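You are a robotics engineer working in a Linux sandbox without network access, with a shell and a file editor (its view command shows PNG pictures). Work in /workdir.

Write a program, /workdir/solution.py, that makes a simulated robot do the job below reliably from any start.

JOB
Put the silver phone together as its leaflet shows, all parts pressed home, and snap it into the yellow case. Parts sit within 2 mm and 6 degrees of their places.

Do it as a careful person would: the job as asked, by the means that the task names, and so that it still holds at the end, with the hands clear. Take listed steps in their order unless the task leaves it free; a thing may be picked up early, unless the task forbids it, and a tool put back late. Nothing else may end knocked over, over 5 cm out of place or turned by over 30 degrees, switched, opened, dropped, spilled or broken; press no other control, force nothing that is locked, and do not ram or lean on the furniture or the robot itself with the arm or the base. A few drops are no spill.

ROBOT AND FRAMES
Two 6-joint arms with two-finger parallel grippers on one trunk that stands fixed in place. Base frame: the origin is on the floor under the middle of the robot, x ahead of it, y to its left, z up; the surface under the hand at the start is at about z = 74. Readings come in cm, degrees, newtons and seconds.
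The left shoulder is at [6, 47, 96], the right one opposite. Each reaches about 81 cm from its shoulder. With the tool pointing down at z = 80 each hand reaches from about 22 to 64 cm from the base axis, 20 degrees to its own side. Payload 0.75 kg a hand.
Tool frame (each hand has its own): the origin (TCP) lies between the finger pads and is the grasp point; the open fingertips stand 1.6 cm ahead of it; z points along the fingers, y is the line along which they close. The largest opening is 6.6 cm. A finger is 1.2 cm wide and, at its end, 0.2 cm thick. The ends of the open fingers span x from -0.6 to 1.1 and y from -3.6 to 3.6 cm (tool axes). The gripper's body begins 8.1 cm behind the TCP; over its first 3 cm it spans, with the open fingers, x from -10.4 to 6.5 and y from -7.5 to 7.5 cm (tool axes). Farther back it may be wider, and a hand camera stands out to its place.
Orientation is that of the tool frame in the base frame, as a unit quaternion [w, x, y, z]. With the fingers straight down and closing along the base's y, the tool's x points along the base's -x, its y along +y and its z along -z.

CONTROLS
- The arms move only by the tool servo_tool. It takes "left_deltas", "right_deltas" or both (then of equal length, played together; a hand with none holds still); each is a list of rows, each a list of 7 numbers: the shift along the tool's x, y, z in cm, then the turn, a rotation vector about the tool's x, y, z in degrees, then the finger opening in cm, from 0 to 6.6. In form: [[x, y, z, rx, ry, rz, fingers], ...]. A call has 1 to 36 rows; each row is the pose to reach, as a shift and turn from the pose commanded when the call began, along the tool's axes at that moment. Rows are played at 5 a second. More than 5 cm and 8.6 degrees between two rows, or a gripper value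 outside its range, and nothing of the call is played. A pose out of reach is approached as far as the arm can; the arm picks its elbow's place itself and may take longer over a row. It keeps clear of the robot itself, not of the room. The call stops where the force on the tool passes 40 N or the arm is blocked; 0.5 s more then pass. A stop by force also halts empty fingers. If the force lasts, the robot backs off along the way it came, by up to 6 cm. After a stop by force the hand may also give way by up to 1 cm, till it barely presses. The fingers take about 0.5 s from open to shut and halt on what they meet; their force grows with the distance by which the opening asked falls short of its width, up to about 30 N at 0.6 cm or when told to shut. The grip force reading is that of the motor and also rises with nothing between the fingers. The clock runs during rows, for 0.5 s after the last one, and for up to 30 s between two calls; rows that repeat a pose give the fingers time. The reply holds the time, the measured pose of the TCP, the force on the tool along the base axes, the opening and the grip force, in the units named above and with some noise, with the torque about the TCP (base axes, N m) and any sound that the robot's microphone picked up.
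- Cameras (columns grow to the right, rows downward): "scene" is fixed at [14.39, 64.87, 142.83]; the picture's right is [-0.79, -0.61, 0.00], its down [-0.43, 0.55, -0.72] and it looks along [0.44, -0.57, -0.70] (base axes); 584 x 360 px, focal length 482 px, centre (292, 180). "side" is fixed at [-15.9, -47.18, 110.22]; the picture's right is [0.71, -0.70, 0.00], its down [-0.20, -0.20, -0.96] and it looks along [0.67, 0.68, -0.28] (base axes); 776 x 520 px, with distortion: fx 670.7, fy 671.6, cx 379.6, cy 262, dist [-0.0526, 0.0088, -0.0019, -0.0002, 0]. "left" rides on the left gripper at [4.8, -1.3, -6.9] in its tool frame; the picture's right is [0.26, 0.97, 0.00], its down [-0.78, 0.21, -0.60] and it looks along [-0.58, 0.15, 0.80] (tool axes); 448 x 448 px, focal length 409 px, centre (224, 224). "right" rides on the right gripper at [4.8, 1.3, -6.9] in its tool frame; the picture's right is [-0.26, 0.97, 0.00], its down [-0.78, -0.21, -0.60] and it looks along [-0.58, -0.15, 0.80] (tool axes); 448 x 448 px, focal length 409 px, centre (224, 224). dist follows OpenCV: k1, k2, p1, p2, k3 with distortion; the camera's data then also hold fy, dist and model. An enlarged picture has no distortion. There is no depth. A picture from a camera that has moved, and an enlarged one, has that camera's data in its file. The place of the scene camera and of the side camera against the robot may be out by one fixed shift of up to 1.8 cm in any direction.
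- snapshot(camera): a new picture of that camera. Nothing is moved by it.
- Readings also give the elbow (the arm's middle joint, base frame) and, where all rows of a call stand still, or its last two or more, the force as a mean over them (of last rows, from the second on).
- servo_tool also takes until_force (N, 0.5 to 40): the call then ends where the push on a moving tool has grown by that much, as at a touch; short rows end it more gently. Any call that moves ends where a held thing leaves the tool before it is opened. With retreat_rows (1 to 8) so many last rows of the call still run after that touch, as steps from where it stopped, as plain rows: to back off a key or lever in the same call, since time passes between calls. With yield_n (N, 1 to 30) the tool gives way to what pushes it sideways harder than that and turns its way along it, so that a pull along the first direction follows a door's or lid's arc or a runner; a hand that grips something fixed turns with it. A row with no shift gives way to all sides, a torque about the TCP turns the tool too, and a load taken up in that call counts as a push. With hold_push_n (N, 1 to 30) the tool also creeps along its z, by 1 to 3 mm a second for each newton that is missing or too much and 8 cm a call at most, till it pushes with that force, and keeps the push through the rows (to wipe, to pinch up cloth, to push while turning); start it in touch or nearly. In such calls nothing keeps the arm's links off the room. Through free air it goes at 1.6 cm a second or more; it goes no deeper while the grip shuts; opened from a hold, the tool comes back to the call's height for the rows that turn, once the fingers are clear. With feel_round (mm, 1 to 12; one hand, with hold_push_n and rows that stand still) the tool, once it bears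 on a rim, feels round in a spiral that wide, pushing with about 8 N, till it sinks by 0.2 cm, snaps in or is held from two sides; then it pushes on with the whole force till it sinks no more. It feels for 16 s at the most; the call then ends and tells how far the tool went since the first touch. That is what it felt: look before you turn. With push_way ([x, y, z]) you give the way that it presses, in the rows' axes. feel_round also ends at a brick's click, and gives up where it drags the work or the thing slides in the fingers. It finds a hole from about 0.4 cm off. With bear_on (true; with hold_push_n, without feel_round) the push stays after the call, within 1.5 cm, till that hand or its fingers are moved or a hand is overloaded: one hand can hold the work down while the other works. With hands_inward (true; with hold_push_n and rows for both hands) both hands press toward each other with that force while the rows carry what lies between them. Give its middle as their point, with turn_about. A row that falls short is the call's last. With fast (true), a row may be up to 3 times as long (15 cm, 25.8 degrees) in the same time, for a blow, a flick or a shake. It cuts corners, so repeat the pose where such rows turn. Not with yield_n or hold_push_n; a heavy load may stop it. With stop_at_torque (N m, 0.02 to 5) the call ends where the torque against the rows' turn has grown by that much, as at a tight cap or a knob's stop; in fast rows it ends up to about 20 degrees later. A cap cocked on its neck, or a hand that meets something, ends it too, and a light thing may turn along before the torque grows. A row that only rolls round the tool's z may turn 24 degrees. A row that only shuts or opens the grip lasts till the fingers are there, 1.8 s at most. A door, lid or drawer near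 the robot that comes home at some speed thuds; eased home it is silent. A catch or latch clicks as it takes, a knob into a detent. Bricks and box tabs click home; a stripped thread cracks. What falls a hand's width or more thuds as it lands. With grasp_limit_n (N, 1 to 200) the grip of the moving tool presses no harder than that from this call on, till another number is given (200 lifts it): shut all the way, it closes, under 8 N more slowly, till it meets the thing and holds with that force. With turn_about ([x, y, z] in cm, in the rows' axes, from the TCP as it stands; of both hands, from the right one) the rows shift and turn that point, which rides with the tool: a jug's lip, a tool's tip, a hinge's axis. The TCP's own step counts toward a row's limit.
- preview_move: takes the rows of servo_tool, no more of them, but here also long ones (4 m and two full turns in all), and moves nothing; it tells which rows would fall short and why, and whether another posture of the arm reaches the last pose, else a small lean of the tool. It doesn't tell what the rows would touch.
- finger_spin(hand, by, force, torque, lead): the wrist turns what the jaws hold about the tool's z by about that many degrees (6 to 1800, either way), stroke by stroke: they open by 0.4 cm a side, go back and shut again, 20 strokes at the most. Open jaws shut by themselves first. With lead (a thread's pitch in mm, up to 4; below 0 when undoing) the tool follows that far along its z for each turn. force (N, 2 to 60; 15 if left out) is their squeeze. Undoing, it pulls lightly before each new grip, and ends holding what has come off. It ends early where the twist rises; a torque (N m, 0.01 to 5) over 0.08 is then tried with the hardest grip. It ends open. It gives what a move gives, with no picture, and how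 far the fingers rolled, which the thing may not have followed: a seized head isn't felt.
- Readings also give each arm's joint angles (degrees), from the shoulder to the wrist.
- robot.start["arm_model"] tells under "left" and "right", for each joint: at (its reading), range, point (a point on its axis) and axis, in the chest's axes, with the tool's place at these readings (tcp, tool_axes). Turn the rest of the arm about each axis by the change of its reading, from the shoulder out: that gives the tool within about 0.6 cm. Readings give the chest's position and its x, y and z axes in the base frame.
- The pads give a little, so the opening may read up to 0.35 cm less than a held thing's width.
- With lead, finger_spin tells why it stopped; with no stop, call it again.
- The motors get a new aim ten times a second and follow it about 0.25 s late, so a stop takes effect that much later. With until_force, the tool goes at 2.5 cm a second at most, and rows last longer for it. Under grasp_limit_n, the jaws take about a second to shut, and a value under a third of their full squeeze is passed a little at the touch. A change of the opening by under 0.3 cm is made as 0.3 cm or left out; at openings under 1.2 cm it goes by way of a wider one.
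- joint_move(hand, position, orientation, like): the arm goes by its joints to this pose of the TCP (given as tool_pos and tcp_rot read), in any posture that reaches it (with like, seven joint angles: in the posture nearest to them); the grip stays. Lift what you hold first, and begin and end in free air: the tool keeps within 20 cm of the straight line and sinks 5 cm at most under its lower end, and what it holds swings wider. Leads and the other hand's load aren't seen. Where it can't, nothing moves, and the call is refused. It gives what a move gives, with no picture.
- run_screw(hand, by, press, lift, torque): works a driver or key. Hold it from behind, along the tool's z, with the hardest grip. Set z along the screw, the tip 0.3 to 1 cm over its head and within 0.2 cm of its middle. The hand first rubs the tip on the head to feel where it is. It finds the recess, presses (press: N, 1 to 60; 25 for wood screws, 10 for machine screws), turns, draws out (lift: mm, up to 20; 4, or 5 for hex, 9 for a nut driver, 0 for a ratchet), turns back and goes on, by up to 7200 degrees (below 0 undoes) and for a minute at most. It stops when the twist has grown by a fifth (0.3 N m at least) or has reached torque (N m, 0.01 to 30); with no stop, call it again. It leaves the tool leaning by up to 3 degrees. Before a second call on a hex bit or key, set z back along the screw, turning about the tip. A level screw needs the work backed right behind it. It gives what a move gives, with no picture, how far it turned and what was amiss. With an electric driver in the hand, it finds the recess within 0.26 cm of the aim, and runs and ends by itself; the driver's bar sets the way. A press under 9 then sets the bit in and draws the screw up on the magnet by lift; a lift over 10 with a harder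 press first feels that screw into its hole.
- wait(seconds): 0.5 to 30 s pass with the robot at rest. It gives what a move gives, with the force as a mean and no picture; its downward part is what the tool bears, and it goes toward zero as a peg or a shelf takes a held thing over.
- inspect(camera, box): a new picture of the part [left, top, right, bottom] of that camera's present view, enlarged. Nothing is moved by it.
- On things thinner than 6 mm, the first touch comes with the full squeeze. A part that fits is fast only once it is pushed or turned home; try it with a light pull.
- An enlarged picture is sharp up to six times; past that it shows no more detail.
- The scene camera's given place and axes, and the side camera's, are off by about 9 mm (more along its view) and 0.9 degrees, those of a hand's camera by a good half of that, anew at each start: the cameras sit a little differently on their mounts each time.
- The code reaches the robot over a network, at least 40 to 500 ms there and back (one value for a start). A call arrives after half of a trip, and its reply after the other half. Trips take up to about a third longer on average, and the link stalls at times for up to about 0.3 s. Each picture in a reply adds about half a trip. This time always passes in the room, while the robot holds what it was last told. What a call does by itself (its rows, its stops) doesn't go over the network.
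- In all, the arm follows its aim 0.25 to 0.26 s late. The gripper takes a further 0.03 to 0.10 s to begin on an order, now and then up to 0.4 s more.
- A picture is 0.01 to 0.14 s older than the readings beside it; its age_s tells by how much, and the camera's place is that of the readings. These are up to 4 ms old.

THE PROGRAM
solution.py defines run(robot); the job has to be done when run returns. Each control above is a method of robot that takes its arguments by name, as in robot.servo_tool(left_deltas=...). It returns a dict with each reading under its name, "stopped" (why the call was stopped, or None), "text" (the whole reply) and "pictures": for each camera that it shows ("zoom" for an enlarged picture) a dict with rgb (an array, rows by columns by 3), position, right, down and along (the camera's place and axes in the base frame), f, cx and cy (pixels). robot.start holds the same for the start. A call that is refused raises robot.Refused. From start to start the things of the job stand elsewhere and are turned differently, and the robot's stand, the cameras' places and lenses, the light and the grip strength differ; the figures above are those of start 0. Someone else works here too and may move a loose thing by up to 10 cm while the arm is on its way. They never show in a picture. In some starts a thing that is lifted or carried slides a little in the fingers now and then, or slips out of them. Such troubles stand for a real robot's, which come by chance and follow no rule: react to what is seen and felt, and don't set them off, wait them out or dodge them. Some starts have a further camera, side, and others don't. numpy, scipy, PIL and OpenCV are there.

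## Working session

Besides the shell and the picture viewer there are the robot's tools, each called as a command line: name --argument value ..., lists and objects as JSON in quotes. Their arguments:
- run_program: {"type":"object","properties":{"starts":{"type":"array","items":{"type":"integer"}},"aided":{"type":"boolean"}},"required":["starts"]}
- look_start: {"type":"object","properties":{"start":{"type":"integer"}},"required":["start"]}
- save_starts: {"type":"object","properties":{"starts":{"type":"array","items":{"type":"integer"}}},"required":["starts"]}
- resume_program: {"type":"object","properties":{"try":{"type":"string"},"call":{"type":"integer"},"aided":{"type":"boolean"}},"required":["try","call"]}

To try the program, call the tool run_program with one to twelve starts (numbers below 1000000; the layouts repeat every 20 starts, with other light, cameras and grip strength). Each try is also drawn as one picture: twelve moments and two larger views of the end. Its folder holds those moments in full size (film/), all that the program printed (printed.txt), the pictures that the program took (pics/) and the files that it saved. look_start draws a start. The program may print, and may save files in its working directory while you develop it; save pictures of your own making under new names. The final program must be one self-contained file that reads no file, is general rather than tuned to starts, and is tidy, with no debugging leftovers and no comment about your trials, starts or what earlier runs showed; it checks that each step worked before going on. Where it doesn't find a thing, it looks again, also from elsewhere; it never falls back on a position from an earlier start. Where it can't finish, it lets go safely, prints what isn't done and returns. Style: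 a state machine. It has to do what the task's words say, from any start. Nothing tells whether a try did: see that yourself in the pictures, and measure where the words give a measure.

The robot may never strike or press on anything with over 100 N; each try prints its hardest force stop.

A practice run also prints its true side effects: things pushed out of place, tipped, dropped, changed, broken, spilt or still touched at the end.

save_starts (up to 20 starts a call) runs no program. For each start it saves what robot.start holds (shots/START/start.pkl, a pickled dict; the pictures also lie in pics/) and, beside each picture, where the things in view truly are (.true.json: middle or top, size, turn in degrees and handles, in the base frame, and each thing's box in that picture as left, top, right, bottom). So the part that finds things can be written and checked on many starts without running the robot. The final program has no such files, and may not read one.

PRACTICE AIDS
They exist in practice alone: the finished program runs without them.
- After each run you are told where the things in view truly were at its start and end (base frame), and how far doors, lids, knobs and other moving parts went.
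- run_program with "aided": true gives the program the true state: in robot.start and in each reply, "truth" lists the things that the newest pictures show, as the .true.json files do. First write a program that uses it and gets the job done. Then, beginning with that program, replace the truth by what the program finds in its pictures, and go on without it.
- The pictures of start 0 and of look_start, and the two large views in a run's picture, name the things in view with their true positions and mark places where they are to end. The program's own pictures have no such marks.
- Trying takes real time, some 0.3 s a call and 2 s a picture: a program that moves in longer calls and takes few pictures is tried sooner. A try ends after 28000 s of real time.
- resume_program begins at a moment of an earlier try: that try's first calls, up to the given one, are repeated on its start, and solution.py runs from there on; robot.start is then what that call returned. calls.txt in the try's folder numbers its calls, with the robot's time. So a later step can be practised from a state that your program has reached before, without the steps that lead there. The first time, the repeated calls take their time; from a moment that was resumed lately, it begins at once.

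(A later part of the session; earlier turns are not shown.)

```bash
cd /workdir && cat src/a_geom.py src/b_vision.py src/c_fingers.py src/d_things.py
```

```text
import copy
import itertools
import math
from dataclasses import dataclass, replace

import cv2
import numpy as np
from scipy.optimize import least_squares
from scipy.spatial.transform import Rotation


# ---------------------------------------------------------------- rigid motions (cm, degrees)

def pose(position=(0, 0, 0), turn=None):
    T = np.eye(4)
    T[:3, 3] = position
    if turn is not None:
        T[:3, :3] = turn
    return T


def inv(T):
    return pose(-T[:3, :3].T @ T[:3, 3], T[:3, :3].T)


def rot(vector):
    return cv2.Rodrigues(np.radians(np.asarray(vector, float)))[0]


def rotvec(R):
    return Rotation.from_matrix(R[:3, :3]).as_rotvec(degrees=True)


def flat(x, y, z, yaw):
    return pose((x, y, z), rot([0, 0, yaw]))


def yaw_of(T):
    return math.degrees(math.atan2(T[1, 0] - T[0, 1], T[0, 0] + T[1, 1]))


def tilt_of(T):
    return math.degrees(math.acos(np.clip(T[2, 2], -1, 1)))


def wrap(angle):
    return (angle + 180) % 360 - 180


def carry(T, points):
    return np.asarray(points, float) @ T[:3, :3].T + T[:3, 3]


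def nudge(T, step):
    """T shifted and turned along its own axes."""
    return T @ pose(step[:3], rot(step[3:]))


def between(A, B):
    """The shift and turn, along A's axes, that lead from A to B."""
    D = inv(A) @ B
    return np.r_[D[:3, 3], rotvec(D)]


def raised(T, height):
    return pose((0, 0, height)) @ T


def norm(v):
    return float(np.linalg.norm(v))


# ---------------------------------------------------------------- outlines in pictures

# How the inside of an outline differs in colour from what lies round it.
CONTRAST = {
    "any": (0, 0, 0), "light": (.33, .33, .33), "dark": (-.33, -.33, -.33), "yellow": (.4, .4, -.8),
    "red": (.8, -.4, -.4), "warm": (.7, 0, -.7), "green": (-.9, 1.2, -.3), "blue": (-.7, 0, .7), "pink": (.6, -.2, .7),
}
KEYS = list(CONTRAST)
WEIGHTS = np.array(list(CONTRAST.values()), np.float32)


def box(x, y, sx, sy, r=0.0):
    """Corners, anticlockwise, of a rectangle with rounded corners."""
    points = []
    for k, (a, b) in enumerate([(1, 1), (-1, 1), (-1, -1), (1, -1)]):
        for t in np.radians(90 * k + (np.linspace(0, 90, 7) if r > 0.3 else np.array([0, 90] if r else [0]))):
            points.append((x + a * (sx / 2 - r) + r * math.cos(t), y + b * (sy / 2 - r) + r * math.sin(t)))
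    return np.array(points)


def disc(x, y, r):
    t = np.linspace(0, 2 * math.pi, 16, endpoint=False)
    return np.c_[x + r * np.cos(t), y + r * np.sin(t)]


@dataclass
class Outline:
    """A closed edge at height z. A wall below it ends at 'foot'; seen from its open side, the edge shows there."""
    corners: np.ndarray
    z: float
    contrast: str
    foot: float = None
    hollow: bool = False
    tag: str = ""
    weight: float = 1.0


class Shape:
    """Points along a thing's outlines, and the blocks (low and high corner) of it that can hide them."""

    def __init__(self, outlines, spacing, blocks=(), counts=None):
        rows, self.tags, self.counts = [], [], []
        for o in outlines:
            for a, b in zip(o.corners, np.roll(o.corners, -1, axis=0)):
                length = norm(b - a)
                n = counts[len(self.counts)] if counts else int(length / spacing + 0.5) * (length > 0.17)
                self.counts.append(n)
                for k in range(n):
                    along = (b - a) / length
                    p = (a + b) / 2 + along * (k - (n - 1) / 2) * (length - min(0.1, length / 2)) / n
                    rows.append([*p, o.z, o.z if o.foot is None else o.foot, along[1], -along[0],
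                                 -1 if o.hollow else 1, KEYS.index(o.contrast), o.weight])
                    self.tags.append(o.tag)
        rows = np.array(rows)
        self.top, self.foot, self.side = rows[:, :3], rows[:, 3], rows[:, 6]
        self.out = np.c_[rows[:, 4:6], np.zeros(len(rows))]
        self.along = np.cross([0, 0, 1], self.out)
        self.key, self.weight = rows[:, 7].astype(int), rows[:, 8]
        self.tags = np.array(self.tags)
        self.blocks = np.array(blocks, float).reshape(-1, 2, 3)

    def seen_from(self, eye):
        """The edge points as they show from this place, and which of them are in plain view."""
        points = self.top.copy()
        facing = self.side * np.einsum("ij,ij->i", eye - points, self.out) > 0
        points[facing, 2] = self.foot[facing]
        return points, ~hidden(points, eye, self.blocks)


def hidden(points, eye, blocks):
    ray = eye - points
    ray[np.abs(ray) < 1e-9] = 1e-9
    gone = np.zeros(len(points), bool)
    for low, high in blocks:
        a, b = (low + 0.01 - points) / ray, (high - 0.01 - points) / ray
        gone |= np.maximum(np.minimum(a, b).max(1), 0) < np.maximum(a, b).min(1)
    return gone


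class Picture:
    """A picture, the pixels that show the room rather than the hand, and its camera's given pose."""

    def __init__(self, data):
        self.rgb = np.asarray(data["rgb"], np.float32)
        self.f, self.centre = data["f"], np.array([data["cx"], data["cy"]]) - 0.5
        axes = np.array([data["right"], data["down"], data["along"]]).T
        self.given = pose(data["position"], Rotation.from_matrix(axes).as_matrix())
        self.clear = np.ones(self.rgb.shape[:2], np.uint8)
        self.blurs = {}

    def project(self, points):
        return self.f * points[..., :2] / np.maximum(points[..., 2:], 0.3) + self.centre

    def blurred(self, level):
        if level not in self.blurs:
            self.blurs[level] = cv2.GaussianBlur(self.rgb, (0, 0), 0.6 * 2 ** level)
        return self.blurs[level]

    def shows(self, pixels, margin=2):
        h, w = self.clear.shape
        u, v = np.round(pixels).astype(int).T
        inside = (u >= margin) & (u < w - margin) & (v >= margin) & (v < h - margin)
        return inside & (self.clear[v.clip(0, h - 1), u.clip(0, w - 1)] > 0)

    def cover(self, points, grow=0):
        """Marks the hull of these points (camera axes) as hidden."""
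        hull = cv2.convexHull(np.round(self.project(points)).clip(-2e4, 2e4).astype(np.int32))
        cv2.fillConvexPoly(self.clear, hull, 0)
        if grow:
            cv2.polylines(self.clear, [hull], True, 0, int(2 * grow))

    def cover_beyond(self, normal):
        """Marks as hidden what lies behind the plane through the camera that has this normal."""
        v, u = np.ogrid[:self.clear.shape[0], :self.clear.shape[1]]
        self.clear[normal[0] * (u - self.centre[0]) + normal[1] * (v - self.centre[1]) + normal[2] * self.f < 0] = 0


def find_edges(picture, points, along, out, key, reach):
    """Looks across each edge (camera axes), up to 'reach' cm or 2 px to both sides.

    Gives the pixels found, the directions across, the contrast there and the reach in pixels."""
    pixels = picture.project(points)
    way = picture.project(points + 0.01 * along) - pixels
    way /= np.linalg.norm(way, axis=1, keepdims=True) + 1e-12
    across = np.c_[way[:, 1], -way[:, 0]]
    across *= np.sign(np.einsum("ij,ij->i", across, picture.project(points + 0.01 * out) - pixels) + 1e-12)[:, None]
    span = max(2.0, reach * picture.f / np.median(points[:, 2]))
    level = max(0, round(math.log2(span / 5)))
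    step = 0.5 * 2 ** level
    n = int(span / step) + 1
    offsets = np.arange(-n - 2, n + 3) * step
    profile = 0
    for side in (-2, 0, 2):
        grid = (pixels + side * step * way)[:, None] + offsets[None, :, None] * across[:, None]
        profile = profile + cv2.remap(picture.blurred(level), grid.astype(np.float32), None, cv2.INTER_CUBIC,
                                      borderMode=cv2.BORDER_REPLICATE) / 3
    gain = np.clip(100 / (profile.mean((1, 2), keepdims=True) + 1), 1, 2.2)       # for edges that lie in shadow
    change = (profile[:, :-2] - profile[:, 2:]) * 2.5 * gain
    response = np.where((key == 0)[:, None], np.linalg.norm(change, axis=2) * 0.577,
                        np.einsum("ijk,ik->ij", change, WEIGHTS[key]))
    left, mid, right = response[:, :-2], response[:, 1:-1], response[:, 2:]
    peaks = np.where((mid > left) & (mid >= right) & (mid > 0), mid, 0)
    best = np.argmax(np.sqrt(peaks) * np.exp(-0.7 * (offsets[2:-2] / span) ** 2), axis=1)
    i = np.arange(len(points))
    a, b, c = left[i, best], mid[i, best], right[i, best]
    shift = offsets[2:-2][best] + step * np.clip(0.5 * (c - a) / np.maximum(2 * b - a - c, 1e-6), -0.5, 0.5)
    return pixels + shift[:, None] * across, across, peaks[i, best], span


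@dataclass
class Fit:
    T: np.ndarray       # the thing in the camera's axes
    score: float        # share of the edges in view that were found where they belong
    seen: float         # share of the edges that are in view
    info: np.ndarray    # inverse covariance of a nudge of T, from the pictures alone
    pull: np.ndarray    # that matrix times the nudge that the pictures alone would ask for
    found: np.ndarray   # for each edge point: 1 found, 0 missing, nan out of view

    @property
    def merit(self):
        return self.score * min(1.0, 0.4 + self.seen)


def fuse(first, second):
    """The pose that best agrees with two fits, which are given in the same axes."""
    pull = first.pull + second.pull + second.info @ between(first.T, second.T)
    return nudge(first.T, np.linalg.solve(first.info + second.info + np.diag([4, 4, 4, 0.01, 0.01, 0.01]), pull))


def edges_of(pictures, shape, T, reach, use=None):
    """For each picture: the shape's points in view, where their edges were found, and how sure that is."""
    points, visible = shape.seen_from(inv(T)[:3, 3])
    if use is not None:
        visible = visible & use
    inside = carry(T, points)
    for picture in pictures:
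        i = np.flatnonzero(visible & picture.shows(picture.project(inside)) & (inside[:, 2] > 2))
        if len(i):
            pixels, across, contrast, span = find_edges(picture, inside[i], shape.along[i] @ T[:3, :3].T,
                                                        shape.out[i] @ T[:3, :3].T, shape.key[i], reach)
            sure = np.clip((contrast - 4) / 12, 0, 1) * picture.shows(pixels)
            yield picture, i, points[i], pixels, across, sure, span


def fit(pictures, shape, guess, spread, reaches=(0.3, 0.15, 0.07, 0.03, 0.015), use=None, start=None):
    """Lays the shape over pictures taken from one place. 'spread' tells how far the guess may be out."""
    T = (guess if start is None else start).copy()
    prior = np.diag(1 / np.square(spread))
    found = np.full(len(shape.top), np.nan)
    for reach in reaches:
        views = list(edges_of(pictures, shape, T, reach, use))
        for round_ in range(5):
            info, pull = np.zeros((6, 6)), np.zeros(6)
            found[:] = np.nan
            for picture, i, points, pixels, across, sure, span in views:
                inside = carry(T, points)
                miss = np.einsum("ij,ij->i", pixels - picture.project(inside), across)
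                slope = np.c_[across, -np.einsum("ij,ij->i", across, inside[:, :2]) / inside[:, 2]]
                slope = slope * (picture.f / inside[:, 2:]) @ T[:3, :3]
                J = np.c_[slope, np.radians(np.cross(points, slope))]
                scale = max(0.35, span * (0.5, 0.35, 0.25, 0.18, 0.18)[round_])
                w = shape.weight[i] * sure / (1 + (miss / scale) ** 2) ** 2 / (1.5 * scale) ** 2
                info += J.T @ (w[:, None] * J)
                pull += J.T @ (w * miss)
                near = np.abs(miss) < np.maximum(0.9, 0.02 * picture.f / inside[:, 2])
                found[i] = np.fmax(found[i], near * sure)
            step = np.linalg.solve(info + prior, pull + prior @ between(T, guess))
            T, pull = nudge(T, step), pull - info @ step
    shown = ~np.isnan(found)
    score = np.average(found[shown], weights=shape.weight[shown]) if shown.any() else 0.0
    return Fit(T, float(score), float(shape.weight[shown].sum() / shape.weight.sum()), info, pull, found)


def from_above(picture, plane, half, cell):
    """The picture as a map of the x-y plane of 'plane' (camera axes), and which cells of it are in view."""
    n = 2 * int(half / cell) + 1
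    K = np.array([[picture.f, 0, picture.centre[0]], [0, picture.f, picture.centre[1]], [0, 0, 1]])
    H = K @ plane[:3, [0, 1, 3]] @ np.array([[cell, 0, -(n // 2) * cell], [0, cell, -(n // 2) * cell], [0, 0, 1]])
    level = max(0, round(math.log2(0.7 * cell * picture.f / max(plane[2, 3], 8))))
    flags = cv2.INTER_LINEAR | cv2.WARP_INVERSE_MAP
    view = cv2.warpPerspective(picture.blurred(level), H, (n, n), flags=flags, borderMode=cv2.BORDER_REPLICATE)
    clear = cv2.warpPerspective(picture.clear * 255, H, (n, n), flags=flags) > 250
    v, u = np.mgrid[:n, :n]
    return view, clear & (H[2, 0] * u + H[2, 1] * v + H[2, 2] > 2)


def search(picture, shape, plane, half, yaws, cell, count=3, use=None):
    """Poses on 'plane' (camera axes), within 'half' cm of its origin, at which the shape's edges match best."""
    eye = inv(plane)[:3, 3]
    level = float(np.median(shape.top[:, 2]))
    pad = int((np.linalg.norm(shape.top[:, :2], axis=1).max() + 1) / cell) + 2
    n = 2 * int(half / cell) + 1
    view, clear = from_above(picture, plane @ pose((0, 0, level)), (n // 2 + pad + 0.5) * cell, cell)
    clear = cv2.erode(clear.astype(np.uint8), np.ones((3, 3), np.uint8))
    gx, gy = cv2.Sobel(view, cv2.CV_32F, 1, 0) / 4, cv2.Sobel(view, cv2.CV_32F, 0, 1) / 4
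    maps = {}

    def response(key, sector):
        sector %= 12 if key == 0 else 24
        if (key, sector) not in maps:
            c, s = math.cos(sector * math.pi / 12), math.sin(sector * math.pi / 12)
            if key == 0:
                size = np.sqrt((gx * gx + gy * gy).mean(2))
                part = np.sqrt(np.square(c * gx + s * gy).mean(2))
            else:
                x, y = gx @ WEIGHTS[key], gy @ WEIGHTS[key]
                size, part = np.hypot(x, y), np.maximum(-(c * x + s * y), 0)
            match = ((part / (size + 1e-3)) ** 8 * size / (size + 12) * clear).astype(np.float32)
            maps[key, sector] = 0.5 * (match + cv2.dilate(match, np.ones((3, 3), np.uint8))) + 0.15 * (1 - clear)
        return maps[key, sector]

    best, best_yaw = np.zeros((n, n), np.float32), np.zeros((n, n), np.float32)
    for yaw in yaws:
        turn = flat(0, 0, 0, yaw)
        points, visible = shape.seen_from(carry(inv(turn), eye))
        i = np.flatnonzero(visible if use is None else visible & use)
        i = i[np.linspace(0, len(i) - 1, min(len(i), 130)).astype(int)]
        points, out = carry(turn, points[i]), shape.out[i] @ turn[:3, :3].T
        spots = points[:, :2] + (points[:, :2] - eye[:2]) * (points[:, 2:] - level) / (eye[2] - points[:, 2:])
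        spots = np.round(spots / cell).astype(int).clip(-pad, pad) + pad
        sectors = np.round(np.arctan2(out[:, 1], out[:, 0]) * 12 / math.pi).astype(int)
        total = np.zeros((n, n), np.float32)
        for (u, v), key, sector, w in zip(spots, shape.key[i], sectors, shape.weight[i] / shape.weight[i].sum()):
< truncated 17 characters > += np.float32(w) * response(key, sector)[v:v + n, u:u + n]
        best_yaw[total > best] = yaw
        best = np.maximum(best, total)
    results = []
    for _ in range(count):
        v, u = np.unravel_index(np.argmax(best), best.shape)
        results.append((float(best[v, u]), plane @ flat((u - n // 2) * cell, (v - n // 2) * cell, 0, best_yaw[v, u])))
        cv2.circle(best, (int(u), int(v)), max(2, pad // 5), 0, -1)
    return results


# ---------------------------------------------------------------- the fingers as the hand's camera sees them

TIP = pose((0.37, 0, 1.6))      # the hand's frame: the middle of the fingertips' ends, in the tool frame
TIP_HALF = 0.50                 # half a fingertip's width
TIP_THICK = 0.153
OUTER_EDGE = np.array([0.198, 0.4385, -1])      # ways in which a finger's long edges run back from its tip
FAR_EDGE = np.array([-0.344, 0.092, -1])


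def finger_corners(opening):
    """Outer, inner and far corner of the tip of the finger on the +y side (hand axes)."""
    y = opening / 2
    return np.array([[TIP_HALF, y + TIP_THICK, 0.02], [TIP_HALF, y, 0], [-TIP_HALF, y, 0]])


class FingerEdges:
    """The edges of both open fingers, made to be fitted like a Shape."""

    def __init__(self, opening):
        outer, inner, far = finger_corners(opening)
        rows = []
        for a, b, out, n in [(outer, inner, (0, 0, 1), 3), (inner, far, (0, -1, 0.5), 10),
                             (outer, outer + 2.2 * OUTER_EDGE, (0, 1, 0), 20), (far, far + 2.2 * FAR_EDGE, (0, -1, 0), 20)]:
            for t in np.linspace(0.3, 0.7, n) if n == 3 else np.linspace(0.08, 0.92, n):
                rows += [np.array([a + t * (b - a), (b - a) / norm(b - a), out]) * (1, side, 1) for side in (1, -1)]
        self.top, self.along, self.out = np.array(rows).transpose(1, 0, 2)
        self.key, self.weight = np.full(len(rows), KEYS.index("dark")), np.ones(len(rows))

    def seen_from(self, eye):
        inner_face = self.out[:, 1] * self.top[:, 1] < 0
        return self.top, ~inner_face | ((self.top[:, 1] - eye[1]) * np.sign(self.top[:, 1]) > 0.5)


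def find_mount(picture, opening, given):
    """Where the hand's camera truly sits in the hand's frame, judged by the open fingers in its picture."""
    edges = FingerEdges(opening)
    points, out = carry(inv(given), edges.top), edges.out @ given[:3, :3]
    light = cv2.GaussianBlur(picture.rgb.max(2), (0, 0), 1.5)
    lateral = np.arange(-2.4, 2.41, 0.1)
    shifts = np.array(np.meshgrid(lateral, lateral, np.arange(-3.3, 3.31, 0.3))).reshape(3, -1).T
    score = np.zeros(len(shifts))
    for point, way in zip(points, out):
        pixels = [picture.project(point + shifts + side * way).astype(np.float32)[None] for side in (0.12, -0.12)]
        a, b = [np.hstack([cv2.remap(light, part, None, cv2.INTER_LINEAR, borderValue=-1e4)
                           for part in np.array_split(p, 4, axis=1)])[0] for p in pixels]
        score += np.where((a >= 0) & (b >= 0), np.clip((a - b) / (np.abs(a + b) + 20), -0.3, 0.3), 0.05)
    guess = pose(shifts[np.argmax(score)]) @ inv(given)
    return fit([picture], edges, guess, (1, 1, 1, 0.7, 0.7, 0.7), (0.25, 0.15, 0.08, 0.04, 0.02))


def cover_fingers(picture, mount, opening):
    outer, inner, far = finger_corners(opening)
    y = opening / 2
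    wedge = [outer, inner, far, outer + 5.3 * OUTER_EDGE, (1.6, y + 0.3, -5.3), far + 5.3 * FAR_EDGE]
    knuckle = [(x, y + dy, z) for x, dy, z in [(1.85, 0.45, -5.6), (1.6, 2.7, -5.1), (1.9, 0.45, -7.3), (1.9, 2.9, -7.3),
                                               (-2.4, 0.4, -5.3), (-2.6, 0.4, -7.5), (-2.6, 2.9, -7.5)]]
    for part in (wedge, knuckle):
        for side in (1, -1):
            picture.cover(carry(inv(mount), np.array(part) * (1, side, 1)), 2.5 + picture.f / 400)


# ---------------------------------------------------------------- the things of the job
# Each thing's origin is the middle of its underside. Once put together, all have their axes alike.

TABLE = 74.0
BOARD_TOP, RISER_TOP = 0.47, 1.3            # parts lie ready on foam risers, which stand on two boards
FLOOR, RIB, RIM = 0.107, 0.337, 0.626       # heights within the frame
CASE_FLOOR, CASE_WALL = 0.15, 0.86
DOWN = pose(turn=np.diag([-1.0, 1, -1]))    # a hand that points down
OPEN = 6.6
LEANS = (0, 12, -12, 22, -22, 29, -29, 35, -35)

POCKETS = {
    "camera": (-5.151, 1.252, 1.768, 2.271), "earpiece": (-5.150, -1.248, 1.467, 2.170),
    "logic": (-2.901, 0, 2.267, 5.069), "battery": (1.293, 0, 5.762, 5.068), "speaker": (5.191, 1.530, 1.667, 1.708),
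    "charger": (5.189, -0.231, 1.664, 1.526), "motor": (5.190, -1.761, 1.664, 1.224),
}


@dataclass
class Grasp:
    hand: np.ndarray        # in the thing's axes
    width: float
    opening: float          # of the jaws on their way down
    lean: float
    bite: float             # how far the fingertips reach down the sides
    cost: float


def grasps(outline, turns, bite, shifts=(0,), wall=None, drawback=0, rooms=(1.4, 0.7, 0.3)):
    """Ways to take a block with this outline between the fingertips: across its whole width, or by one wall that thick."""
    middle, size = outline.corners.mean(0), np.ptp(outline.corners, axis=0)
    for turn, shift, lean in itertools.product(turns, shifts, LEANS):
        width = size[1 if turn % 180 == 0 else 0]
        for side in (0,) if wall is None else (-1, 1):
            place = (shift, side * (width - (wall or 0)) / 2, 0.3 * abs(math.sin(math.radians(lean))) - bite)
            hand = flat(*middle, outline.z, turn) @ pose(place, rot([0, lean, 0])) @ DOWN
            cost = drawback + 0.06 * abs(lean) + 0.25 * abs(shift)
            for room in rooms:
                yield Grasp(hand, wall or width, min(OPEN, (wall or width) + room), lean, bite, cost + 0.55 / room - 0.39)


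def block(corners, low, high):
    return [[*corners.min(0), low], [*corners.max(0), high]]


def walls(sx, sy, thick, height):
    x, y = sx / 2, sy / 2
    return [[[-x, -y, 0], [x, thick - y, height]], [[-x, y - thick, 0], [x, y, height]],
            [[-x, -y, 0], [thick - x, y, height]], [[x - thick, -y, 0], [x, y, height]]]


def ribs(sx, sy):
    """The frame's inside, but for its pockets."""
    xs = sorted({-sx / 2, sx / 2, *[round(x + side * w / 2, 1) for x, _, w, _ in POCKETS.values() for side in (-1, 1)]})
        cuts = [y + side * h / 2 for x, y, w, h in POCKETS.values() if abs(a + b - 2 * x) < w for side in (-1, 1)]
        ys = sorted([-sy / 2, sy / 2, *cuts])
        yield from ([[a, c, 0], [b, d, RIB]] for c, d in zip(ys[::2], ys[1::2]))


class Thing:
    """How a thing looks (outlines, blocks), what room it takes (solids), how it is held and where it belongs."""

    def __init__(self, key, name, size, outlines, spacing, blocks=(), solids=None, turns=360):
        self.key, self.name, self.size, self.turns = key, name, np.array(size), turns
        self.outlines, self.blocks, self.spacing = outlines, list(blocks), spacing
        self.shape = Shape(outlines, spacing, blocks)
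        self.solids = solids or [block(box(0, 0, *size[:2]), 0, size[2])]
        self.grasps, self.squeeze, self.snaps = [], 10, True
        self.slack = np.array((0.2, 2) if self.wide else (0.12, 3))     # cm and degrees by which a push may find it off its seat
        self.base, self.seat, self.drop = None, None, 0.0
        self.T, self.lost, self.level, self.half_seen = None, True, False, False

    def belongs(self, base, place, drop):
        """Its seat in another thing, and the least height over that seat from which it is let go."""
        self.base, self.seat, self.drop = base, pose(place), drop

    @property
    def wide(self):
        return self.size.max() > 10

    def corners(self, grow=0.0):
        x, y, h = self.size[0] / 2 + grow, self.size[1] / 2 + grow, self.size[2]
        return np.array([(a, b, c) for c in (0, h) for a, b in [(x, y), (-x, y), (-x, -y), (x, -y)]])

    def footprint(self, grow=0.0, T=None):
        return carry(self.T if T is None else T, self.corners(grow)[:4])[:, :2].astype(np.float32)

    def outlines_beside(self, part):
        """Those that still show with this part in its seat."""
        return [o for o in self.outlines if part.key not in (o.tag, "screen")]

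    def take_in(self, part):
        """From now on the part is a piece of this thing."""
        x, y, z = part.seat[:3, 3]
        added = part.outlines if part.size.max() > 5.5 else part.outlines[1:]
        self.outlines = self.outlines_beside(part) + [
            replace(o, corners=o.corners + (x, y), z=o.z + z, foot=o.foot and o.foot + z) for o in added]
        self.shape = Shape(self.outlines, self.spacing, self.blocks)
        self.solids = self.solids + list(np.array(part.solids) + (x, y, z))
        self.size[2] = max(self.size[2], z + part.size[2])
        self.grasps = [grasp for grasp in self.grasps if grasp.width > 1]       # now too heavy to be held by one wall


def make_board():
    return Thing("board", "parts board", (17, 17, BOARD_TOP), [Outline(box(0, 0, 17, 17, 0.4), BOARD_TOP, "light")], 0.4, turns=90)


def make_riser(size):
    """The foam under a part of this size."""
    sx, sy, height = size[0] - 0.5, size[1] - 0.5, RISER_TOP - BOARD_TOP
    return Thing("riser", "riser", (sx, sy, height), [Outline(box(0, 0, sx, sy), height, "pink")], 0.2, turns=180)


def make_case():
    outlines = [Outline(box(0, 0, 13.293, 6.375, 1.12), 0.823, "yellow", 0.243),
                Outline(box(-5.157, 1.247, 1.71, 1.71), 0.17, "blue", 0.128, True, "frame")]
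    solids = walls(13.3, 6.38, 0.21, CASE_WALL) + [block(box(0, 0, 13.3, 6.38), 0, CASE_FLOOR)]
    case = Thing("case", "yellow case", (13.3, 6.38, CASE_WALL), outlines, 0.2, walls(13.1, 6.2, 0.12, 0.8), solids)
    case.grasps = [*grasps(outlines[0], (0, 180), 0.42, (0, -2, 2, -4, 4), 0.2), *grasps(outlines[0], (90, 270), 0.42, wall=0.2)]
    case.squeeze = 20
    return case


def make_frame(case):
    outlines = [Outline(box(*place), RIB, "light", FLOOR, True, key) for key, place in POCKETS.items()]
    outlines += [Outline(box(-2.901, 0, 1.206, 3.008), FLOOR, "warm", tag="logic"),
                 Outline(disc(-5.150, 1.252, 0.606), FLOOR, "dark", tag="camera"),
                 Outline(box(0, 0, 12.46, 5.56, 0.75), RIM, "dark"),
                 Outline(box(0, 0, 12.78, 5.885, 0.9), RIM, "warm", weight=0.5)]
    rim = walls(12.78, 5.885, 0.16, RIM)
    bends = [block(np.array([(6.3, 2.85), corner]) * sides, 0, RIM)
             for corner in [(5.7, 2.67), (5.92, 2.47), (6.11, 2.27)] for sides in itertools.product((1, -1), repeat=2)]
    solids = [*rim, *bends, *ribs(12.78, 5.885), block(outlines[-1].corners, 0, FLOOR)]
    frame = Thing("frame", "phone", (12.78, 5.885, RIM), outlines, 0.15, rim, solids)
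    frame.grasps = [*grasps(outlines[-1], (0, 180), 0.43, (0, -1.2, 1.2, -2.4, 2.4)), *grasps(outlines[-1], (0, 180), 0.25, (0.6,), 0.16, 6),
                    *grasps(outlines[-1], (90, 270), 0.3, (-1.4, 1.4), 0.16, 12)]
    frame.squeeze, frame.slack[0] = 22, 0.4
    frame.belongs(case, (0, 0, CASE_FLOOR), CASE_WALL - CASE_FLOOR + 0.13)
    return frame


def make_parts(frame):
    """The parts, in the leaflet's order."""
    def part(key, name, size, outlines, spacing=0.07, raised=(), turns=360, bite=0.29, shifts=(0, -0.3, 0.3)):
        blocks = [block(outlines[k].corners, outlines[0].z, outlines[k].z) for k in raised]
        thing = Thing(key, name, size, outlines, spacing, blocks, turns=turns)
        thing.grasps = list(grasps(outlines[0], (0, 180) if size[0] > OPEN else (0, 90, 180, 270), bite, shifts))
        if key in POCKETS:
            thing.belongs(frame, (*POCKETS[key][:2], FLOOR), RIB - FLOOR + 0.05)
        return thing

    logic = part("logic", "logic board", (2.2, 5.0, 0.29), [
        Outline(box(0, 0, 2.202, 5.004, 0.1), 0.087, "green", 0.05), Outline(box(0, 1.555, 1.815, 1.512), 0.284, "light"),
        Outline(box(-0.403, -0.095, 0.903, 1.295), 0.29, "dark", 0.087, tag="shield", weight=0.3),
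        Outline(box(0.601, -0.097, 0.418, 1.315), 0.287, "warm", tag="shield"),
        Outline(box(0.101, -1.951, 1.324, 0.817), 0.278, "red")], 0.1, (1, 2, 3, 4))
    shield = part("shield", "shield lid", (1.9, 1.67, 0.11), [
        Outline(box(0, 0, 1.893, 1.668, 0.15), 0.106, "any", 0.05), Outline(box(-0.468, 0, 0.296, 0.9), 0.21, "yellow", 0.106),
        Outline(box(0.348, 0, 0.875, 0.89), 0.375, "any")], raised=(1, 2))
    earpiece = part("earpiece", "earpiece", (1.4, 2.1, 0.37), [
        Outline(box(0, 0, 1.404, 2.105, 0.1), 0.341, "dark", 0.05, weight=0.3), Outline(box(0, 0, 0.614, 1.414), 0.376, "light"),
        Outline(box(0, 0, 0.305, 1.106), 0.376, "dark")], turns=180)
    camera = part("camera", "camera module", (1.7, 2.2, 0.42), [
        Outline(box(0, 0, 1.694, 2.192, 0.1), 0.401, "any", 0.05), Outline(box(0.381, 0, 0.865, 0.905), 0.43, "warm"),
        Outline(box(0.6, 0, 0.302, 0.996), 0.431, "dark")])
    charger = part("charger", "charging board", (1.6, 1.46, 0.39), [
        Outline(box(0, 0, 1.605, 1.459, 0.1), 0.096, "blue", 0.05), Outline(box(-0.451, 0, 0.31, 0.92), 0.222, "yellow", 0.096),
        Outline(box(0.351, 0, 0.86, 0.893), 0.396, "warm")], raised=(1, 2))
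    for board in (logic, charger):
        board.solids = [block(o.corners, 0, o.z) for o in board.outlines]
    logic.grasps += grasps(logic.outlines[1], (90, 270), 0.18, drawback=3)
    charger.grasps += grasps(charger.outlines[2], (0, 180), 0.28, drawback=2, rooms=(0.3,))
    motor = part("motor", "vibration motor", (1.6, 1.165, 0.37), [
        Outline(box(0, 0, 1.603, 1.166, 0.1), 0.355, "warm", 0.05), Outline(box(0, 0, 1.018, 0.617), 0.376, "blue")], turns=180)
    speaker = part("speaker", "loudspeaker", (1.6, 1.64, 0.4), [
        Outline(box(0, 0, 1.601, 1.643, 0.1), 0.378, "dark", 0.05, weight=0.3), Outline(disc(0, 0, 0.614), 0.411, "light"),
        Outline(disc(0, 0, 0.319)[::2], 0.411, "dark")], turns=180)
    battery = part("battery", "battery", (5.69, 4.99, 0.41), [
        Outline(box(0, 0, 5.69, 4.99, 0.12), 0.413, "red", 0.056), Outline(box(2.353, 0, 0.812, 4.804), 0.413, "green"),
        Outline(box(2.405, -1.207, 0.379, 1.087), 0.413, "dark")], 0.15, bite=0.32, shifts=(0, -0.8, 0.8, -1.6, 1.6))
    screen = part("screen", "screen", (12.64, 5.744, 0.305), [
        Outline(box(0, 0, 12.64, 5.744, 0.8), 0.305, "any", 0.144),
        Outline(np.array([(-5.829, -1.158), (-5.829, -2.594), (-4.331, -2.594)]), 0.305, "yellow"),
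        Outline(box(-6.003, 0, 0.213, 1.34, 0.08), 0.305, "light")], 0.15, shifts=(0, -1.2, 1.2, -2.4, 2.4))
    shield.belongs(frame, (-2.9, -0.1, 0.39), 0.1)
    screen.belongs(frame, (0, 0, 0.54), 0.3)
    battery.squeeze = screen.squeeze = 16
    shield.slack[0] = 0.1
    for tight in (earpiece, motor, speaker):
        tight.snaps, tight.slack = False, np.array((0.055, 2.5))
    return [logic, shield, earpiece, camera, charger, motor, speaker, battery, screen]
```

```bash
cd /workdir && cat src/e_arm.py src/f_map.py src/g_find.py src/h_chart.py
```

```text
# ---------------------------------------------------------------- an arm

JOINTS = [0, 1, 3, 4, 5, 6]     # waist, shoulder, elbow, forearm roll, wrist pitch and roll among the readings
STIFFNESS = np.array([430, 430, 520, 700, 700, 700])    # N cm for each degree that a joint is short of its aim
SAG = np.array([[0, -0.07, -0.22, 0, -0.03, 0], [0, -0.0284, 0, 0, 0, 0]])          # degrees by which a joint's aim must lead it
FRICTION = np.array([[0.15, 0.42, 0.42, 0.18, 0.29, 0.23], [0, 0.0153, 0, 0, 0, 0]])    # and more to move it; fixed and for each cm of reach
NIMBLE = np.array([0.17, 0.15, 0.15, 0.35, 0.35, 1.5])      # how freely each joint is used for the last millimetres
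URGE = np.array([1.0, 0.95, 0.8, 0.9, 0.8, 0.6])            # the share of its friction by which it is then led
SLIGHT = np.array([0.04, 0.07, 0.07, 0.08, 0.11, 0.12])     # and the step under which that share is less
TRUNK_EDGE = (17.8, 82)                 # x and z of the trunk's front edge, which can stand over the table
TRUNK_FRONT, TRUNK_TOP = 17.3, 92       # the robot keeps these points of its gripper (tool axes) out of its trunk
GRIPPER = np.array([(x, y * side, z) for side in (1, -1) for x, y, z in
                    [(6.4, 3, -8.9), (2.5, 8, -8.9), (-2.5, 8, -8.9), (-6.2, 3, -8.9), (-10.4, 2, -15)]])


def off_trunk(tool):
    points = carry(tool, GRIPPER)
    return np.maximum(points[:, 0] - TRUNK_FRONT, points[:, 2] - TRUNK_TOP).min()


class Trouble(Exception):
    """A step can't go on as planned."""


class Arm:
    """One arm. 'hand' is where the fingertips truly are: the readings, mended by what the camera has shown."""

    def __init__(self, robot, side):
        self.robot, self.side = robot, side
        start, model = robot.start, robot.start["arm_model"][side]
        chest = pose(start["chest position"], np.array(start["chest axes"]).T)
        axes = np.array(model["axis"])[JOINTS] @ chest[:3, :3].T
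        self.axes = axes / np.linalg.norm(axes, axis=1, keepdims=True)
        self.pivots = carry(chest, np.array(model["point"])[JOINTS])
        self.shoulder = self.pivots[1]
        self.home, self.limits = np.array(model["at"])[JOINTS], np.array(model["range"])[JOINTS]
        self.home_tool = self.tool_of(start)
        self.errors = np.zeros(15)      # of the joints' zeros, of the fingertips' place on the wrist and of the shoulder's place
        self.q = self.home
        self.read(start)
        self.aim, self.aim_known, self.grip, self.parked = self.tool, False, OPEN, False
        self.berth = flat(26, math.copysign(34, self.shoulder[1]), 100, 0) @ DOWN       # where it waits
        self.snaps = 0      # that were heard while this arm moved, less those that popped open again
        self.load, self.held = None, None       # the thing between the fingers, and its pose in the hand's axes
        picture = Picture(start["pictures"][side])
        self.given_mount = inv(self.tool) @ picture.given
        self.lens = picture
        self.mount = inv(find_mount(picture, self.opening, inv(TIP) @ self.given_mount).T)

    # Readings and geometry.

    def tool_of(self, reply):
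        w, x, y, z = reply[self.side + "_tcp_rot"]
        return pose(reply[self.side + "_tool_pos"], Rotation.from_quat([x, y, z, w]).as_matrix())

    def read(self, reply):
        self.tool, self.clock = self.tool_of(reply), reply["clock"]
        self.q = self.solve(self.tool, np.array(reply[self.side + "_joint angles"])[JOINTS])
        self.opening = reply[self.side + "_grip_width"]
        self.force = np.array(reply[self.side + "_wrist_force"])

    def chain(self, q):
        """The tool's pose at these joint angles, and its change with each of them."""
        T, axes, pivots = np.eye(4), [], []
        for axis, pivot, angle in zip(self.axes, self.pivots, q - self.home):
            axes.append(T[:3, :3] @ axis)
            pivots.append(carry(T, pivot))
            R = rot(axis * angle)
            T = T @ pose(pivot - R @ pivot, R)
        T = T @ self.home_tool
        return T, np.c_[np.radians(np.cross(axes, T[:3, 3] - pivots)), axes].T

    def solve(self, tool, q):
        for _ in range(25):
            T, J = self.chain(q)
            miss = np.r_[tool[:3, 3] - T[:3, 3], rotvec(tool @ inv(T))]
            if norm(miss) < 1e-4:
                break
            step = np.linalg.solve(J.T @ J + 1e-6 * np.eye(6), J.T @ miss)
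            q = q + step * min(1, 20 / np.abs(step).max())
        return q

    def hand_at(self, q, errors=None):
        errors = self.errors if errors is None else errors
        return pose(errors[12:]) @ nudge(self.chain(q + errors[:6])[0] @ TIP, errors[6:12])

    @property
    def hand(self):
        return self.hand_at(self.q)

    def levers(self, point):
        """How far this point, riding on the hand, moves for a degree of each joint."""
        tool, J = self.chain(self.q + self.errors[:6])
        return J[:3] + np.radians(np.cross(J[3:].T, point - self.errors[12:] - tool[:3, 3])).T

    def stretch(self, hand):
        """How far the wrist is from the shoulder with the fingertips there."""
        return norm(carry(hand, (0, 0, -21.6)) - self.shoulder)

    def bearing(self, point):
        return math.degrees(math.atan2(point[1] - self.shoulder[1], point[0] - self.shoulder[0]))

    def angles_for(self, hand, spare=0.0):
        """The joint readings that put the fingertips there with so many degrees to spare, or None."""
        if self.stretch(hand) > 62:
            return None
        tool = pose(-self.errors[12:]) @ hand @ inv(nudge(TIP, self.errors[6:12]))
        q = np.array([self.home[0], 25, 85, 0, 70, self.home[5]])
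        q[0] += wrap(self.bearing(carry(hand, (0, 0, -21.6))) - self.bearing(self.chain(q)[0][:3, 3])) * self.axes[0, 2]
        T, J = self.chain(q)
        q[5] += yaw_of(tool @ inv(T)) * np.sign(J[5, 5])
        q = self.solve(tool, q)
        if norm(between(self.chain(q)[0], tool)) > 0.01:
            return None
        q = wrap(q - self.errors[:6])
        room = np.minimum(q - self.limits[:, 0], self.limits[:, 1] - q).min()
        free = room > 2 + spare / 4 and q[2] > 18 + spare and q[4] > 8 + spare / 2
        return q if free and off_trunk(self.chain(q)[0]) > 0.4 + spare / 15 else None

    # Moves.

    def play(self, aims, grip=None, **options):
        """Sends the tool through these commanded poses."""
        self.grip = self.grip if grip is None else float(np.clip(grip, 0, OPEN))
        path = [self.aim]
        for aim in aims:
            last, step = path[-1], between(path[-1], aim)
            count = max(1, math.ceil(norm(step[:3]) / 4.7), math.ceil(norm(step[3:]) / 8.2))
            path += [nudge(last, step * k / count) for k in range(1, count + 1)]
        for first in range(1, len(path), 20):
            part = path[first:first + 20]
            rows = [[*map(float, between(self.aim, T)), self.grip] for T in part]
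            reply = self.robot.servo_tool(**{self.side + "_deltas": rows}, **options)
            self.read(reply)
            self.aim = part[-1]
            self.snaps += sum(line.count("snap") - line.count("pop") for line in reply["text"].splitlines() if line.startswith("heard"))
            if reply["stopped"] or "as far as the arm can" in reply["text"]:
                self.aim, self.aim_known = self.tool, False
                raise Trouble(reply["stopped"] or "the " + self.side + " arm fell short")

    def command(self, q, way=0):
        """The pose to command for these joint angles, with each joint led by that share of its friction."""
        reach = (1, norm((carry(self.chain(q)[0], (0, 0, -20)) - self.shoulder)[:2]))
        return self.chain(q + reach @ SAG + way * (reach @ FRICTION))[0]

    def reset_aim(self):
        """Goes a little higher by the joints, through free air. The commanded pose is known afterwards."""
        q = self.angles_for(raised(self.hand, 2))
        self.aim = self.command(self.q if q is None else q)
        x, y, z, w = Rotation.from_matrix(self.aim[:3, :3]).as_quat().tolist()
        self.read(self.robot.joint_move(hand=self.side, position=self.aim[:3, 3].tolist(), orientation=[w, x, y, z],
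                                        like=self.robot.start[self.side + "_joint angles"]))
        self.aim_known = True

    def glide(self, hand, grip=None, stride=4.0):
        """Takes the fingertips there along a straight line, and leaves the joints at rest."""
        goal = self.angles_for(hand)
        if goal is None:
            raise Trouble("the " + self.side + " arm can't reach that far")
        start, (A, B) = self.q, (self.tool, self.chain(goal)[0])
        count = max(1, math.ceil(norm(B[:3, 3] - A[:3, 3]) / stride), math.ceil(np.abs(goal - start).max() / 7))
        path = [start]
        for t in np.arange(1, count + 1) / count:
            q = start + t * (goal - start)
            tool = pose(A[:3, 3] + t * (B[:3, 3] - A[:3, 3]), self.chain(q)[0][:3, :3])
            while t < 1 and off_trunk(tool) < 0.6:
                tool[0, 3] += 0.2
            straight = self.solve(tool, q)
            path.append(straight if np.abs(straight - q).max() < 30 and straight[2] > 15 else q)
        ways = np.clip(np.diff(path, axis=0) / 0.1, -1, 1)
        aims = [self.command(q, way) for q, way in zip(path[1:], ways)]
        self.play(aims + [self.command(goal, 0.9 * ways[-1])] * (1 if stride < 2 else 2) + [self.command(goal)], grip)

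    def ease(self, hand, across, upward, point=(0, 0, 0), turn=1.0, tries=20):
        """Eases a point of the hand to its place in this pose, to within so many cm and degrees.

        Gives how far it dipped below that place on the way, or infinity if it didn't get there."""
        trim, lows = np.zeros(6), []
        for _ in range(tries):
            here = carry(self.hand, point)
            miss, twist = carry(hand, point) - here, rotvec(hand @ inv(self.hand))
            lows.append(miss[2])
            if norm(miss[:2]) < across and abs(miss[2]) < upward and abs(twist[2]) < turn:
                return max(lows)
            if len(lows) > 4 and max(lows[-4:]) < -0.13 and lows[-1] < lows[-4] + 0.1:      # it stands on something
                break
            scale = np.array([0.05, 0.05, 0.05, 0.5, 0.5, 0.3])
            effects = np.r_[self.levers(here), self.chain(self.q)[1][3:]] / scale[:, None]
            step = np.linalg.lstsq(np.r_[effects, np.diag(1 / NIMBLE)], np.r_[np.r_[miss, twist] / scale, np.zeros(6)], rcond=None)[0]
            goal, lead = self.q + step, URGE * np.clip(step / SLIGHT, -1, 1)
            # The arm ignores very small changes of its command, so the shoulder's aim is first moved within its friction.
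            wake = np.r_[lead[0], lead[1] - math.copysign(0.35, lead[1]), lead[2:]]
            self.play([self.command(goal + trim, way) for way in (wake, lead, lead, 0)])
            trim = np.clip(trim + 0.6 * (goal - self.q), -1.5, 1.5)
        return math.inf

    def jaws(self, grip, **options):
        self.play([self.aim] * 2, grip, **options)

    def bear_down(self, hand, forces):
        """Presses straight down there with each force in turn until something snaps, and only then eases off.

        Gives the height of the fingertips at the hardest push."""
        q, snaps = self.angles_for(hand), self.snaps
        lead = np.degrees(self.levers(hand[:3, 3]).T @ (0, 0, -1)) / STIFFNESS
        for before, force in zip([0, *forces], forces):
            goals = [q + push * lead for push in [*np.linspace(before, force, 6), force, force]]
            self.play([self.command(goal, np.clip((goal - self.q) / 0.4, -1, 1)) for goal in goals])
            if self.snaps > snaps:
                break
        low = self.hand[2, 3]
        self.play([self.command(q + share * force * lead) for share in (0.6, 0.3, 0)])
        return low

    # Pictures.

    def look(self, points=None):
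        """A picture of the hand's camera, enlarged round these points (base frame) if any are given."""
        if points is None:
            picture = Picture(self.robot.snapshot(camera=self.side)["pictures"][self.side])
        else:
            size = len(self.lens.rgb)
            pixels = self.lens.project(carry(inv(self.hand @ self.mount), points)).clip(0, size)
            half = int(np.clip(np.ptp(pixels, axis=0).max() / 2 + 12, size / 12 + 1, size / 2))
            u, v = np.clip((pixels.min(0) + pixels.max(0)) / 2, half, size - half).astype(int).tolist()
            reply = self.robot.inspect(camera=self.side, box=[u - half, v - half, u + half, v + half])
            picture = Picture(reply["pictures"]["zoom"])
        return self.adopt(picture)

    def adopt(self, picture):
        picture.arm, picture.q = self, self.solve(picture.given @ inv(self.given_mount), self.q)
        cover_fingers(picture, self.mount, self.opening)
        camera = self.hand_at(picture.q) @ self.mount
        x, z = camera[0, 3] - TRUNK_EDGE[0], camera[2, 3] - TRUNK_EDGE[1]
        if x < 5 and z > 1:
            picture.cover_beyond((z, 0, -x) @ camera[:3, :3])
        return picture

    def viewpoint(self, point, distance, swing=0.0):
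        """A pose of the hand from which its camera looks at this point, as nearly from above as the arm allows."""
        for lean in (14, 7, 0, -10, -20, -30):
            hand = flat(0, 0, 0, self.bearing(point) + swing) @ pose(turn=rot([0, lean, 0])) @ DOWN
            hand[:3, 3] = point - carry(hand @ self.mount, (0, 0, distance))
            if self.angles_for(hand, 10) is not None:
                return hand
        return None


# ---------------------------------------------------------------- where things lie, and how the arms err

ARM_DOUBT = np.array([1.5, 1, 1, 3, 3, 3, 0.1, 0.1, 0.1, 0.5, 0.5, 0.7, 0.5, 0.5, 0.2])
PLAY = np.array([0.07, 0.07, 0.07, 0.15, 0.15, 0.15])       # what a calibrated hand may still be out by
SIZE_DOUBT = 0.0006     # by how much a thing may look too large, in radians


class Map:
    """A Kalman filter over the errors of both arms and the poses of the things."""

    def __init__(self, arms, things):
        self.arms, self.things = arms, things
        self.slot = {arm: np.arange(15) + 15 * k for k, arm in enumerate(arms)}
        self.slot.update({thing: np.arange(6) + 15 * len(arms) + 6 * k for k, thing in enumerate(things)})
        self.doubt = np.diag(np.r_[np.tile(ARM_DOUBT, len(arms)), np.ones(6 * len(things))] ** 2)

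    def place(self, thing, T, spread):
        i = self.slot[thing]
        self.doubt[i], self.doubt[:, i] = 0, 0
        self.doubt[i, i] = np.square(spread)
        thing.T = T

    def loosen(self, item, spread):
        i = self.slot[item]
        self.doubt[i, i] += np.square(spread)

    def predict(self, arm, q, thing):
        """The thing in the camera's axes, its change with the filter's state, and the covariance of the hand's play."""
        hand = arm.hand_at(q)
        T = inv(hand @ arm.mount) @ thing.T
        H = np.zeros((6, len(self.doubt)))
        H[:, self.slot[thing]] = np.eye(6)
        H[:, self.slot[arm]] = np.transpose([between(T, inv(arm.hand_at(q, arm.errors + step) @ arm.mount) @ thing.T)
                                             for step in 0.01 * np.eye(15)]) / 0.01
        G = H[:, self.slot[arm][6:12]]
        return T, H, G @ np.diag(PLAY ** 2) @ G.T

    def spread(self, arm, q, thing):
        T, H, play = self.predict(arm, q, thing)
        return np.sqrt(np.diag(H @ self.doubt @ H.T + play))

    def learn(self, arm, q, thing, found):
        """Takes in a fit of the thing in a picture from these joint angles."""
        info, pull = found.info / 6, found.pull / 6
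        total = np.zeros(len(self.doubt))
        for _ in range(3):
            T, H, play = self.predict(arm, q, thing)
            ray = np.r_[inv(T)[:3, 3], 0, 0, 0]
            play += np.outer(ray, ray) * (SIZE_DOUBT * norm(ray) / thing.size.max()) ** 2
            gain = self.doubt @ H.T @ np.linalg.inv(np.eye(6) + info @ (H @ self.doubt @ H.T + play))
            step = gain @ (info @ (between(T, found.T) + H @ total) + pull) - total
            total += step
            for item in self.arms:
                item.errors = item.errors + step[self.slot[item]]
            for item in self.things:
                if item.T is not None:
                    item.T = nudge(item.T, step[self.slot[item]])
        self.doubt -= gain @ info @ H @ self.doubt
        self.doubt = (self.doubt + self.doubt.T) / 2


# ---------------------------------------------------------------- finding things in a hand's pictures

ADRIFT = np.array([1.5, 1.5, 0.8, 8, 8, 6])     # how little is known of a thing that may lie on others
FLAT = np.array([1.5, 1.5, 0.03, 0.1, 0.1, 6])  # and of one that lies flat on something known


def camera_of(picture):
    return picture.arm.hand_at(picture.q) @ picture.arm.mount


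def middle_of(picture):
    """The spot of the table in the middle of the picture."""
    C = camera_of(picture)
    return C[:3, 3] + C[:3, 2] * (TABLE - C[2, 3]) / C[2, 2]


def refine(picture, shape, guess, spread, reach):
    """Fits the shape from this guess, whose edges may be 'reach' cm out."""
    finest = max(0.02, 1.5 * guess[2, 3] / picture.f)
    steps = max(3, math.ceil(math.log(max(reach, finest) / finest) / math.log(1.7)) + 1)
    return fit([picture], shape, guess, spread, np.geomspace(max(reach, finest), finest, steps))


def hunt(picture, thing, plane, half, swing, lifts, spread, count=3, coarse=1.0, shape=None):
    """Fits of the thing, the best first, within 'half' cm and 'swing' degrees of a pose on or near a plane (base frame)."""
    shape, plane = shape or thing.shape, inv(camera_of(picture)) @ plane
    cell = coarse * max(0.04 + 0.012 * thing.size.max() * min(1, half / 3), 1.6 * norm(plane[:3, 3]) / picture.f)
    step = math.degrees(3.5 * cell / norm(thing.size[:2]))
    swing = min(swing, thing.turns / 2)
    yaws = np.linspace(-swing, swing, 2 * math.ceil(swing / step) + 1)
    seeds = [seed for lift in lifts for seed in search(picture, shape, plane @ pose((0, 0, lift)), half, yaws, cell, count)]
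    seeds.sort(key=lambda seed: -seed[0])
    fits = [refine(picture, shape, T, spread, 2.5 * cell) for _, T in seeds[:count + len(lifts) // 2] if T[2, 3] > 3]
    return sorted(fits, key=lambda found: -found.merit)


def right_way_round(picture, thing, found, spread):
    """The best of the ways in which the thing's outline could lie there."""
    square = thing.size[0] < 1.4 * thing.size[1] and thing.size[1] < 1.4 * thing.size[0]
    turns = [turn for turn in range(0, thing.turns, 90 if square else 180) if turn]
    twins = [refine(picture, thing.shape, found.T @ flat(0, 0, 0, turn), spread, 0.12) for turn in turns]
    as_before = lambda twin: thing.T is not None and not thing.half_seen and abs(yaw_of(inv(thing.T) @ camera_of(picture) @ twin.T)) < 45
    return max([found] + twins, key=lambda twin: twin.merit + 0.04 * as_before(twin))


# ---------------------------------------------------------------- the table, and what else stands on it

CELL = 0.5      # the pitch of a grid over the table
GRID = np.mgrid[12:80:CELL, -60:60:CELL].transpose(1, 2, 0)
TALL = 20.0             # how high a strange thing is taken to stand
LEAFLET_SLOPE = 1.3     # the leaflet is a white card that leans back
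BERTHS = {0: 4, 1: 2, 2: 0.8, 3.5: 0.12}      # the cost of each point of a hand that comes within so many cm of them
HULL = np.array([(x, y * side, z) for side in (1, -1) for x, y, z in [(0, 3.6, 0), (0, 6, -5), (6.5, 2, -8.5)] + [
    (x, y, z) for z in (-9.7, -15) for x, y in [(6.5, 3), (2.5, 8), (-2.5, 8), (-6.2, 3), (-10.8, 2), (0, 4)]]])


def cells_in(*outlines):
    cells = np.zeros(GRID.shape[:2], np.uint8)
    for outline in outlines:
        cv2.fillConvexPoly(cells, np.round((outline - GRID[0, 0])[:, ::-1] / CELL * 16).astype(np.int32), 1, shift=4)
    return cells > 0


def at_spots(values, spots):
    cells = np.round((spots - GRID[0, 0]) / CELL).astype(int).clip(0, np.array(GRID.shape[:2]) - 1)
    return values[cells[..., 0], cells[..., 1]]


def reshaped(values, how, radius):
    size = 2 * round(radius / CELL) + 1
    kernel = cv2.getStructuringElement(cv2.MORPH_ELLIPSE, (size, size))
    return cv2.morphologyEx(values.astype(np.float32), how, kernel).astype(values.dtype)


class Chart:
    """Where the pictures have shown the table to be bare, the job's own things apart, and how high other things may stand."""

    def __init__(self):
        self.bare = np.zeros(GRID.shape[:2], bool)      # at the last look
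        self.low = self.bare.copy()                     # at any look
        self.shade = np.zeros(GRID.shape[:2])           # brightness against the table's; 0 where it hasn't been seen
        self.skylines = {}

    def note(self, picture, things):
        own = cells_in(*[thing.footprint(1.2) for thing in things])
        area = cells_in(cv2.convexHull(np.vstack([thing.footprint(5) for thing in things])).reshape(-1, 2))
        spots = np.dstack([GRID, np.full(own.shape, TABLE)]).reshape(-1, 3)
        pixels = picture.project(carry(inv(camera_of(picture)), spots))
        shown = picture.shows(pixels).reshape(own.shape)
        if np.sum(shown & area & ~own) < 100:
            return
        colour = picture.blurred(1)[tuple(pixels[shown.ravel()].astype(int).T[::-1])] + 3
        table = np.median(colour[(area & ~own)[shown]], axis=0)
        self.shade[shown] = colour.sum(1) / table.sum()
        self.bare[shown] = np.linalg.norm(colour / colour.sum(1, keepdims=True) - table / table.sum(), axis=1) < 0.06
        self.bare = self.bare & (self.shade > 0.55) | own
        self.low |= self.bare

        strange = reshaped((self.shade > 0) & ~self.low & (np.cumsum(self.low, axis=0) > 4), cv2.MORPH_OPEN, 1)
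        leaflet = strange & reshaped(strange & (self.shade > 1.3), cv2.MORPH_CLOSE, 6)
        tall = reshaped(strange & ~leaflet, cv2.MORPH_OPEN, 1)
        tall |= reshaped(tall, cv2.MORPH_DILATE, 6) & (self.shade == 0)
        heights = np.maximum(TALL * tall, LEAFLET_SLOPE * CELL * np.cumsum(leaflet, axis=0) * leaflet)
        self.skylines = {berth: reshaped(heights, cv2.MORPH_DILATE, berth) for berth in BERTHS}

    def crowding(self, hand):
        """The cost of bringing a hand this near to things that stand high."""
        points = carry(hand, HULL)
        heights = np.maximum(points[:, 2] - TABLE, 1.5)
        return sum(BERTHS[berth] * np.sum(heights < at_spots(skyline, points[:, :2])) for berth, skyline in self.skylines.items())
```

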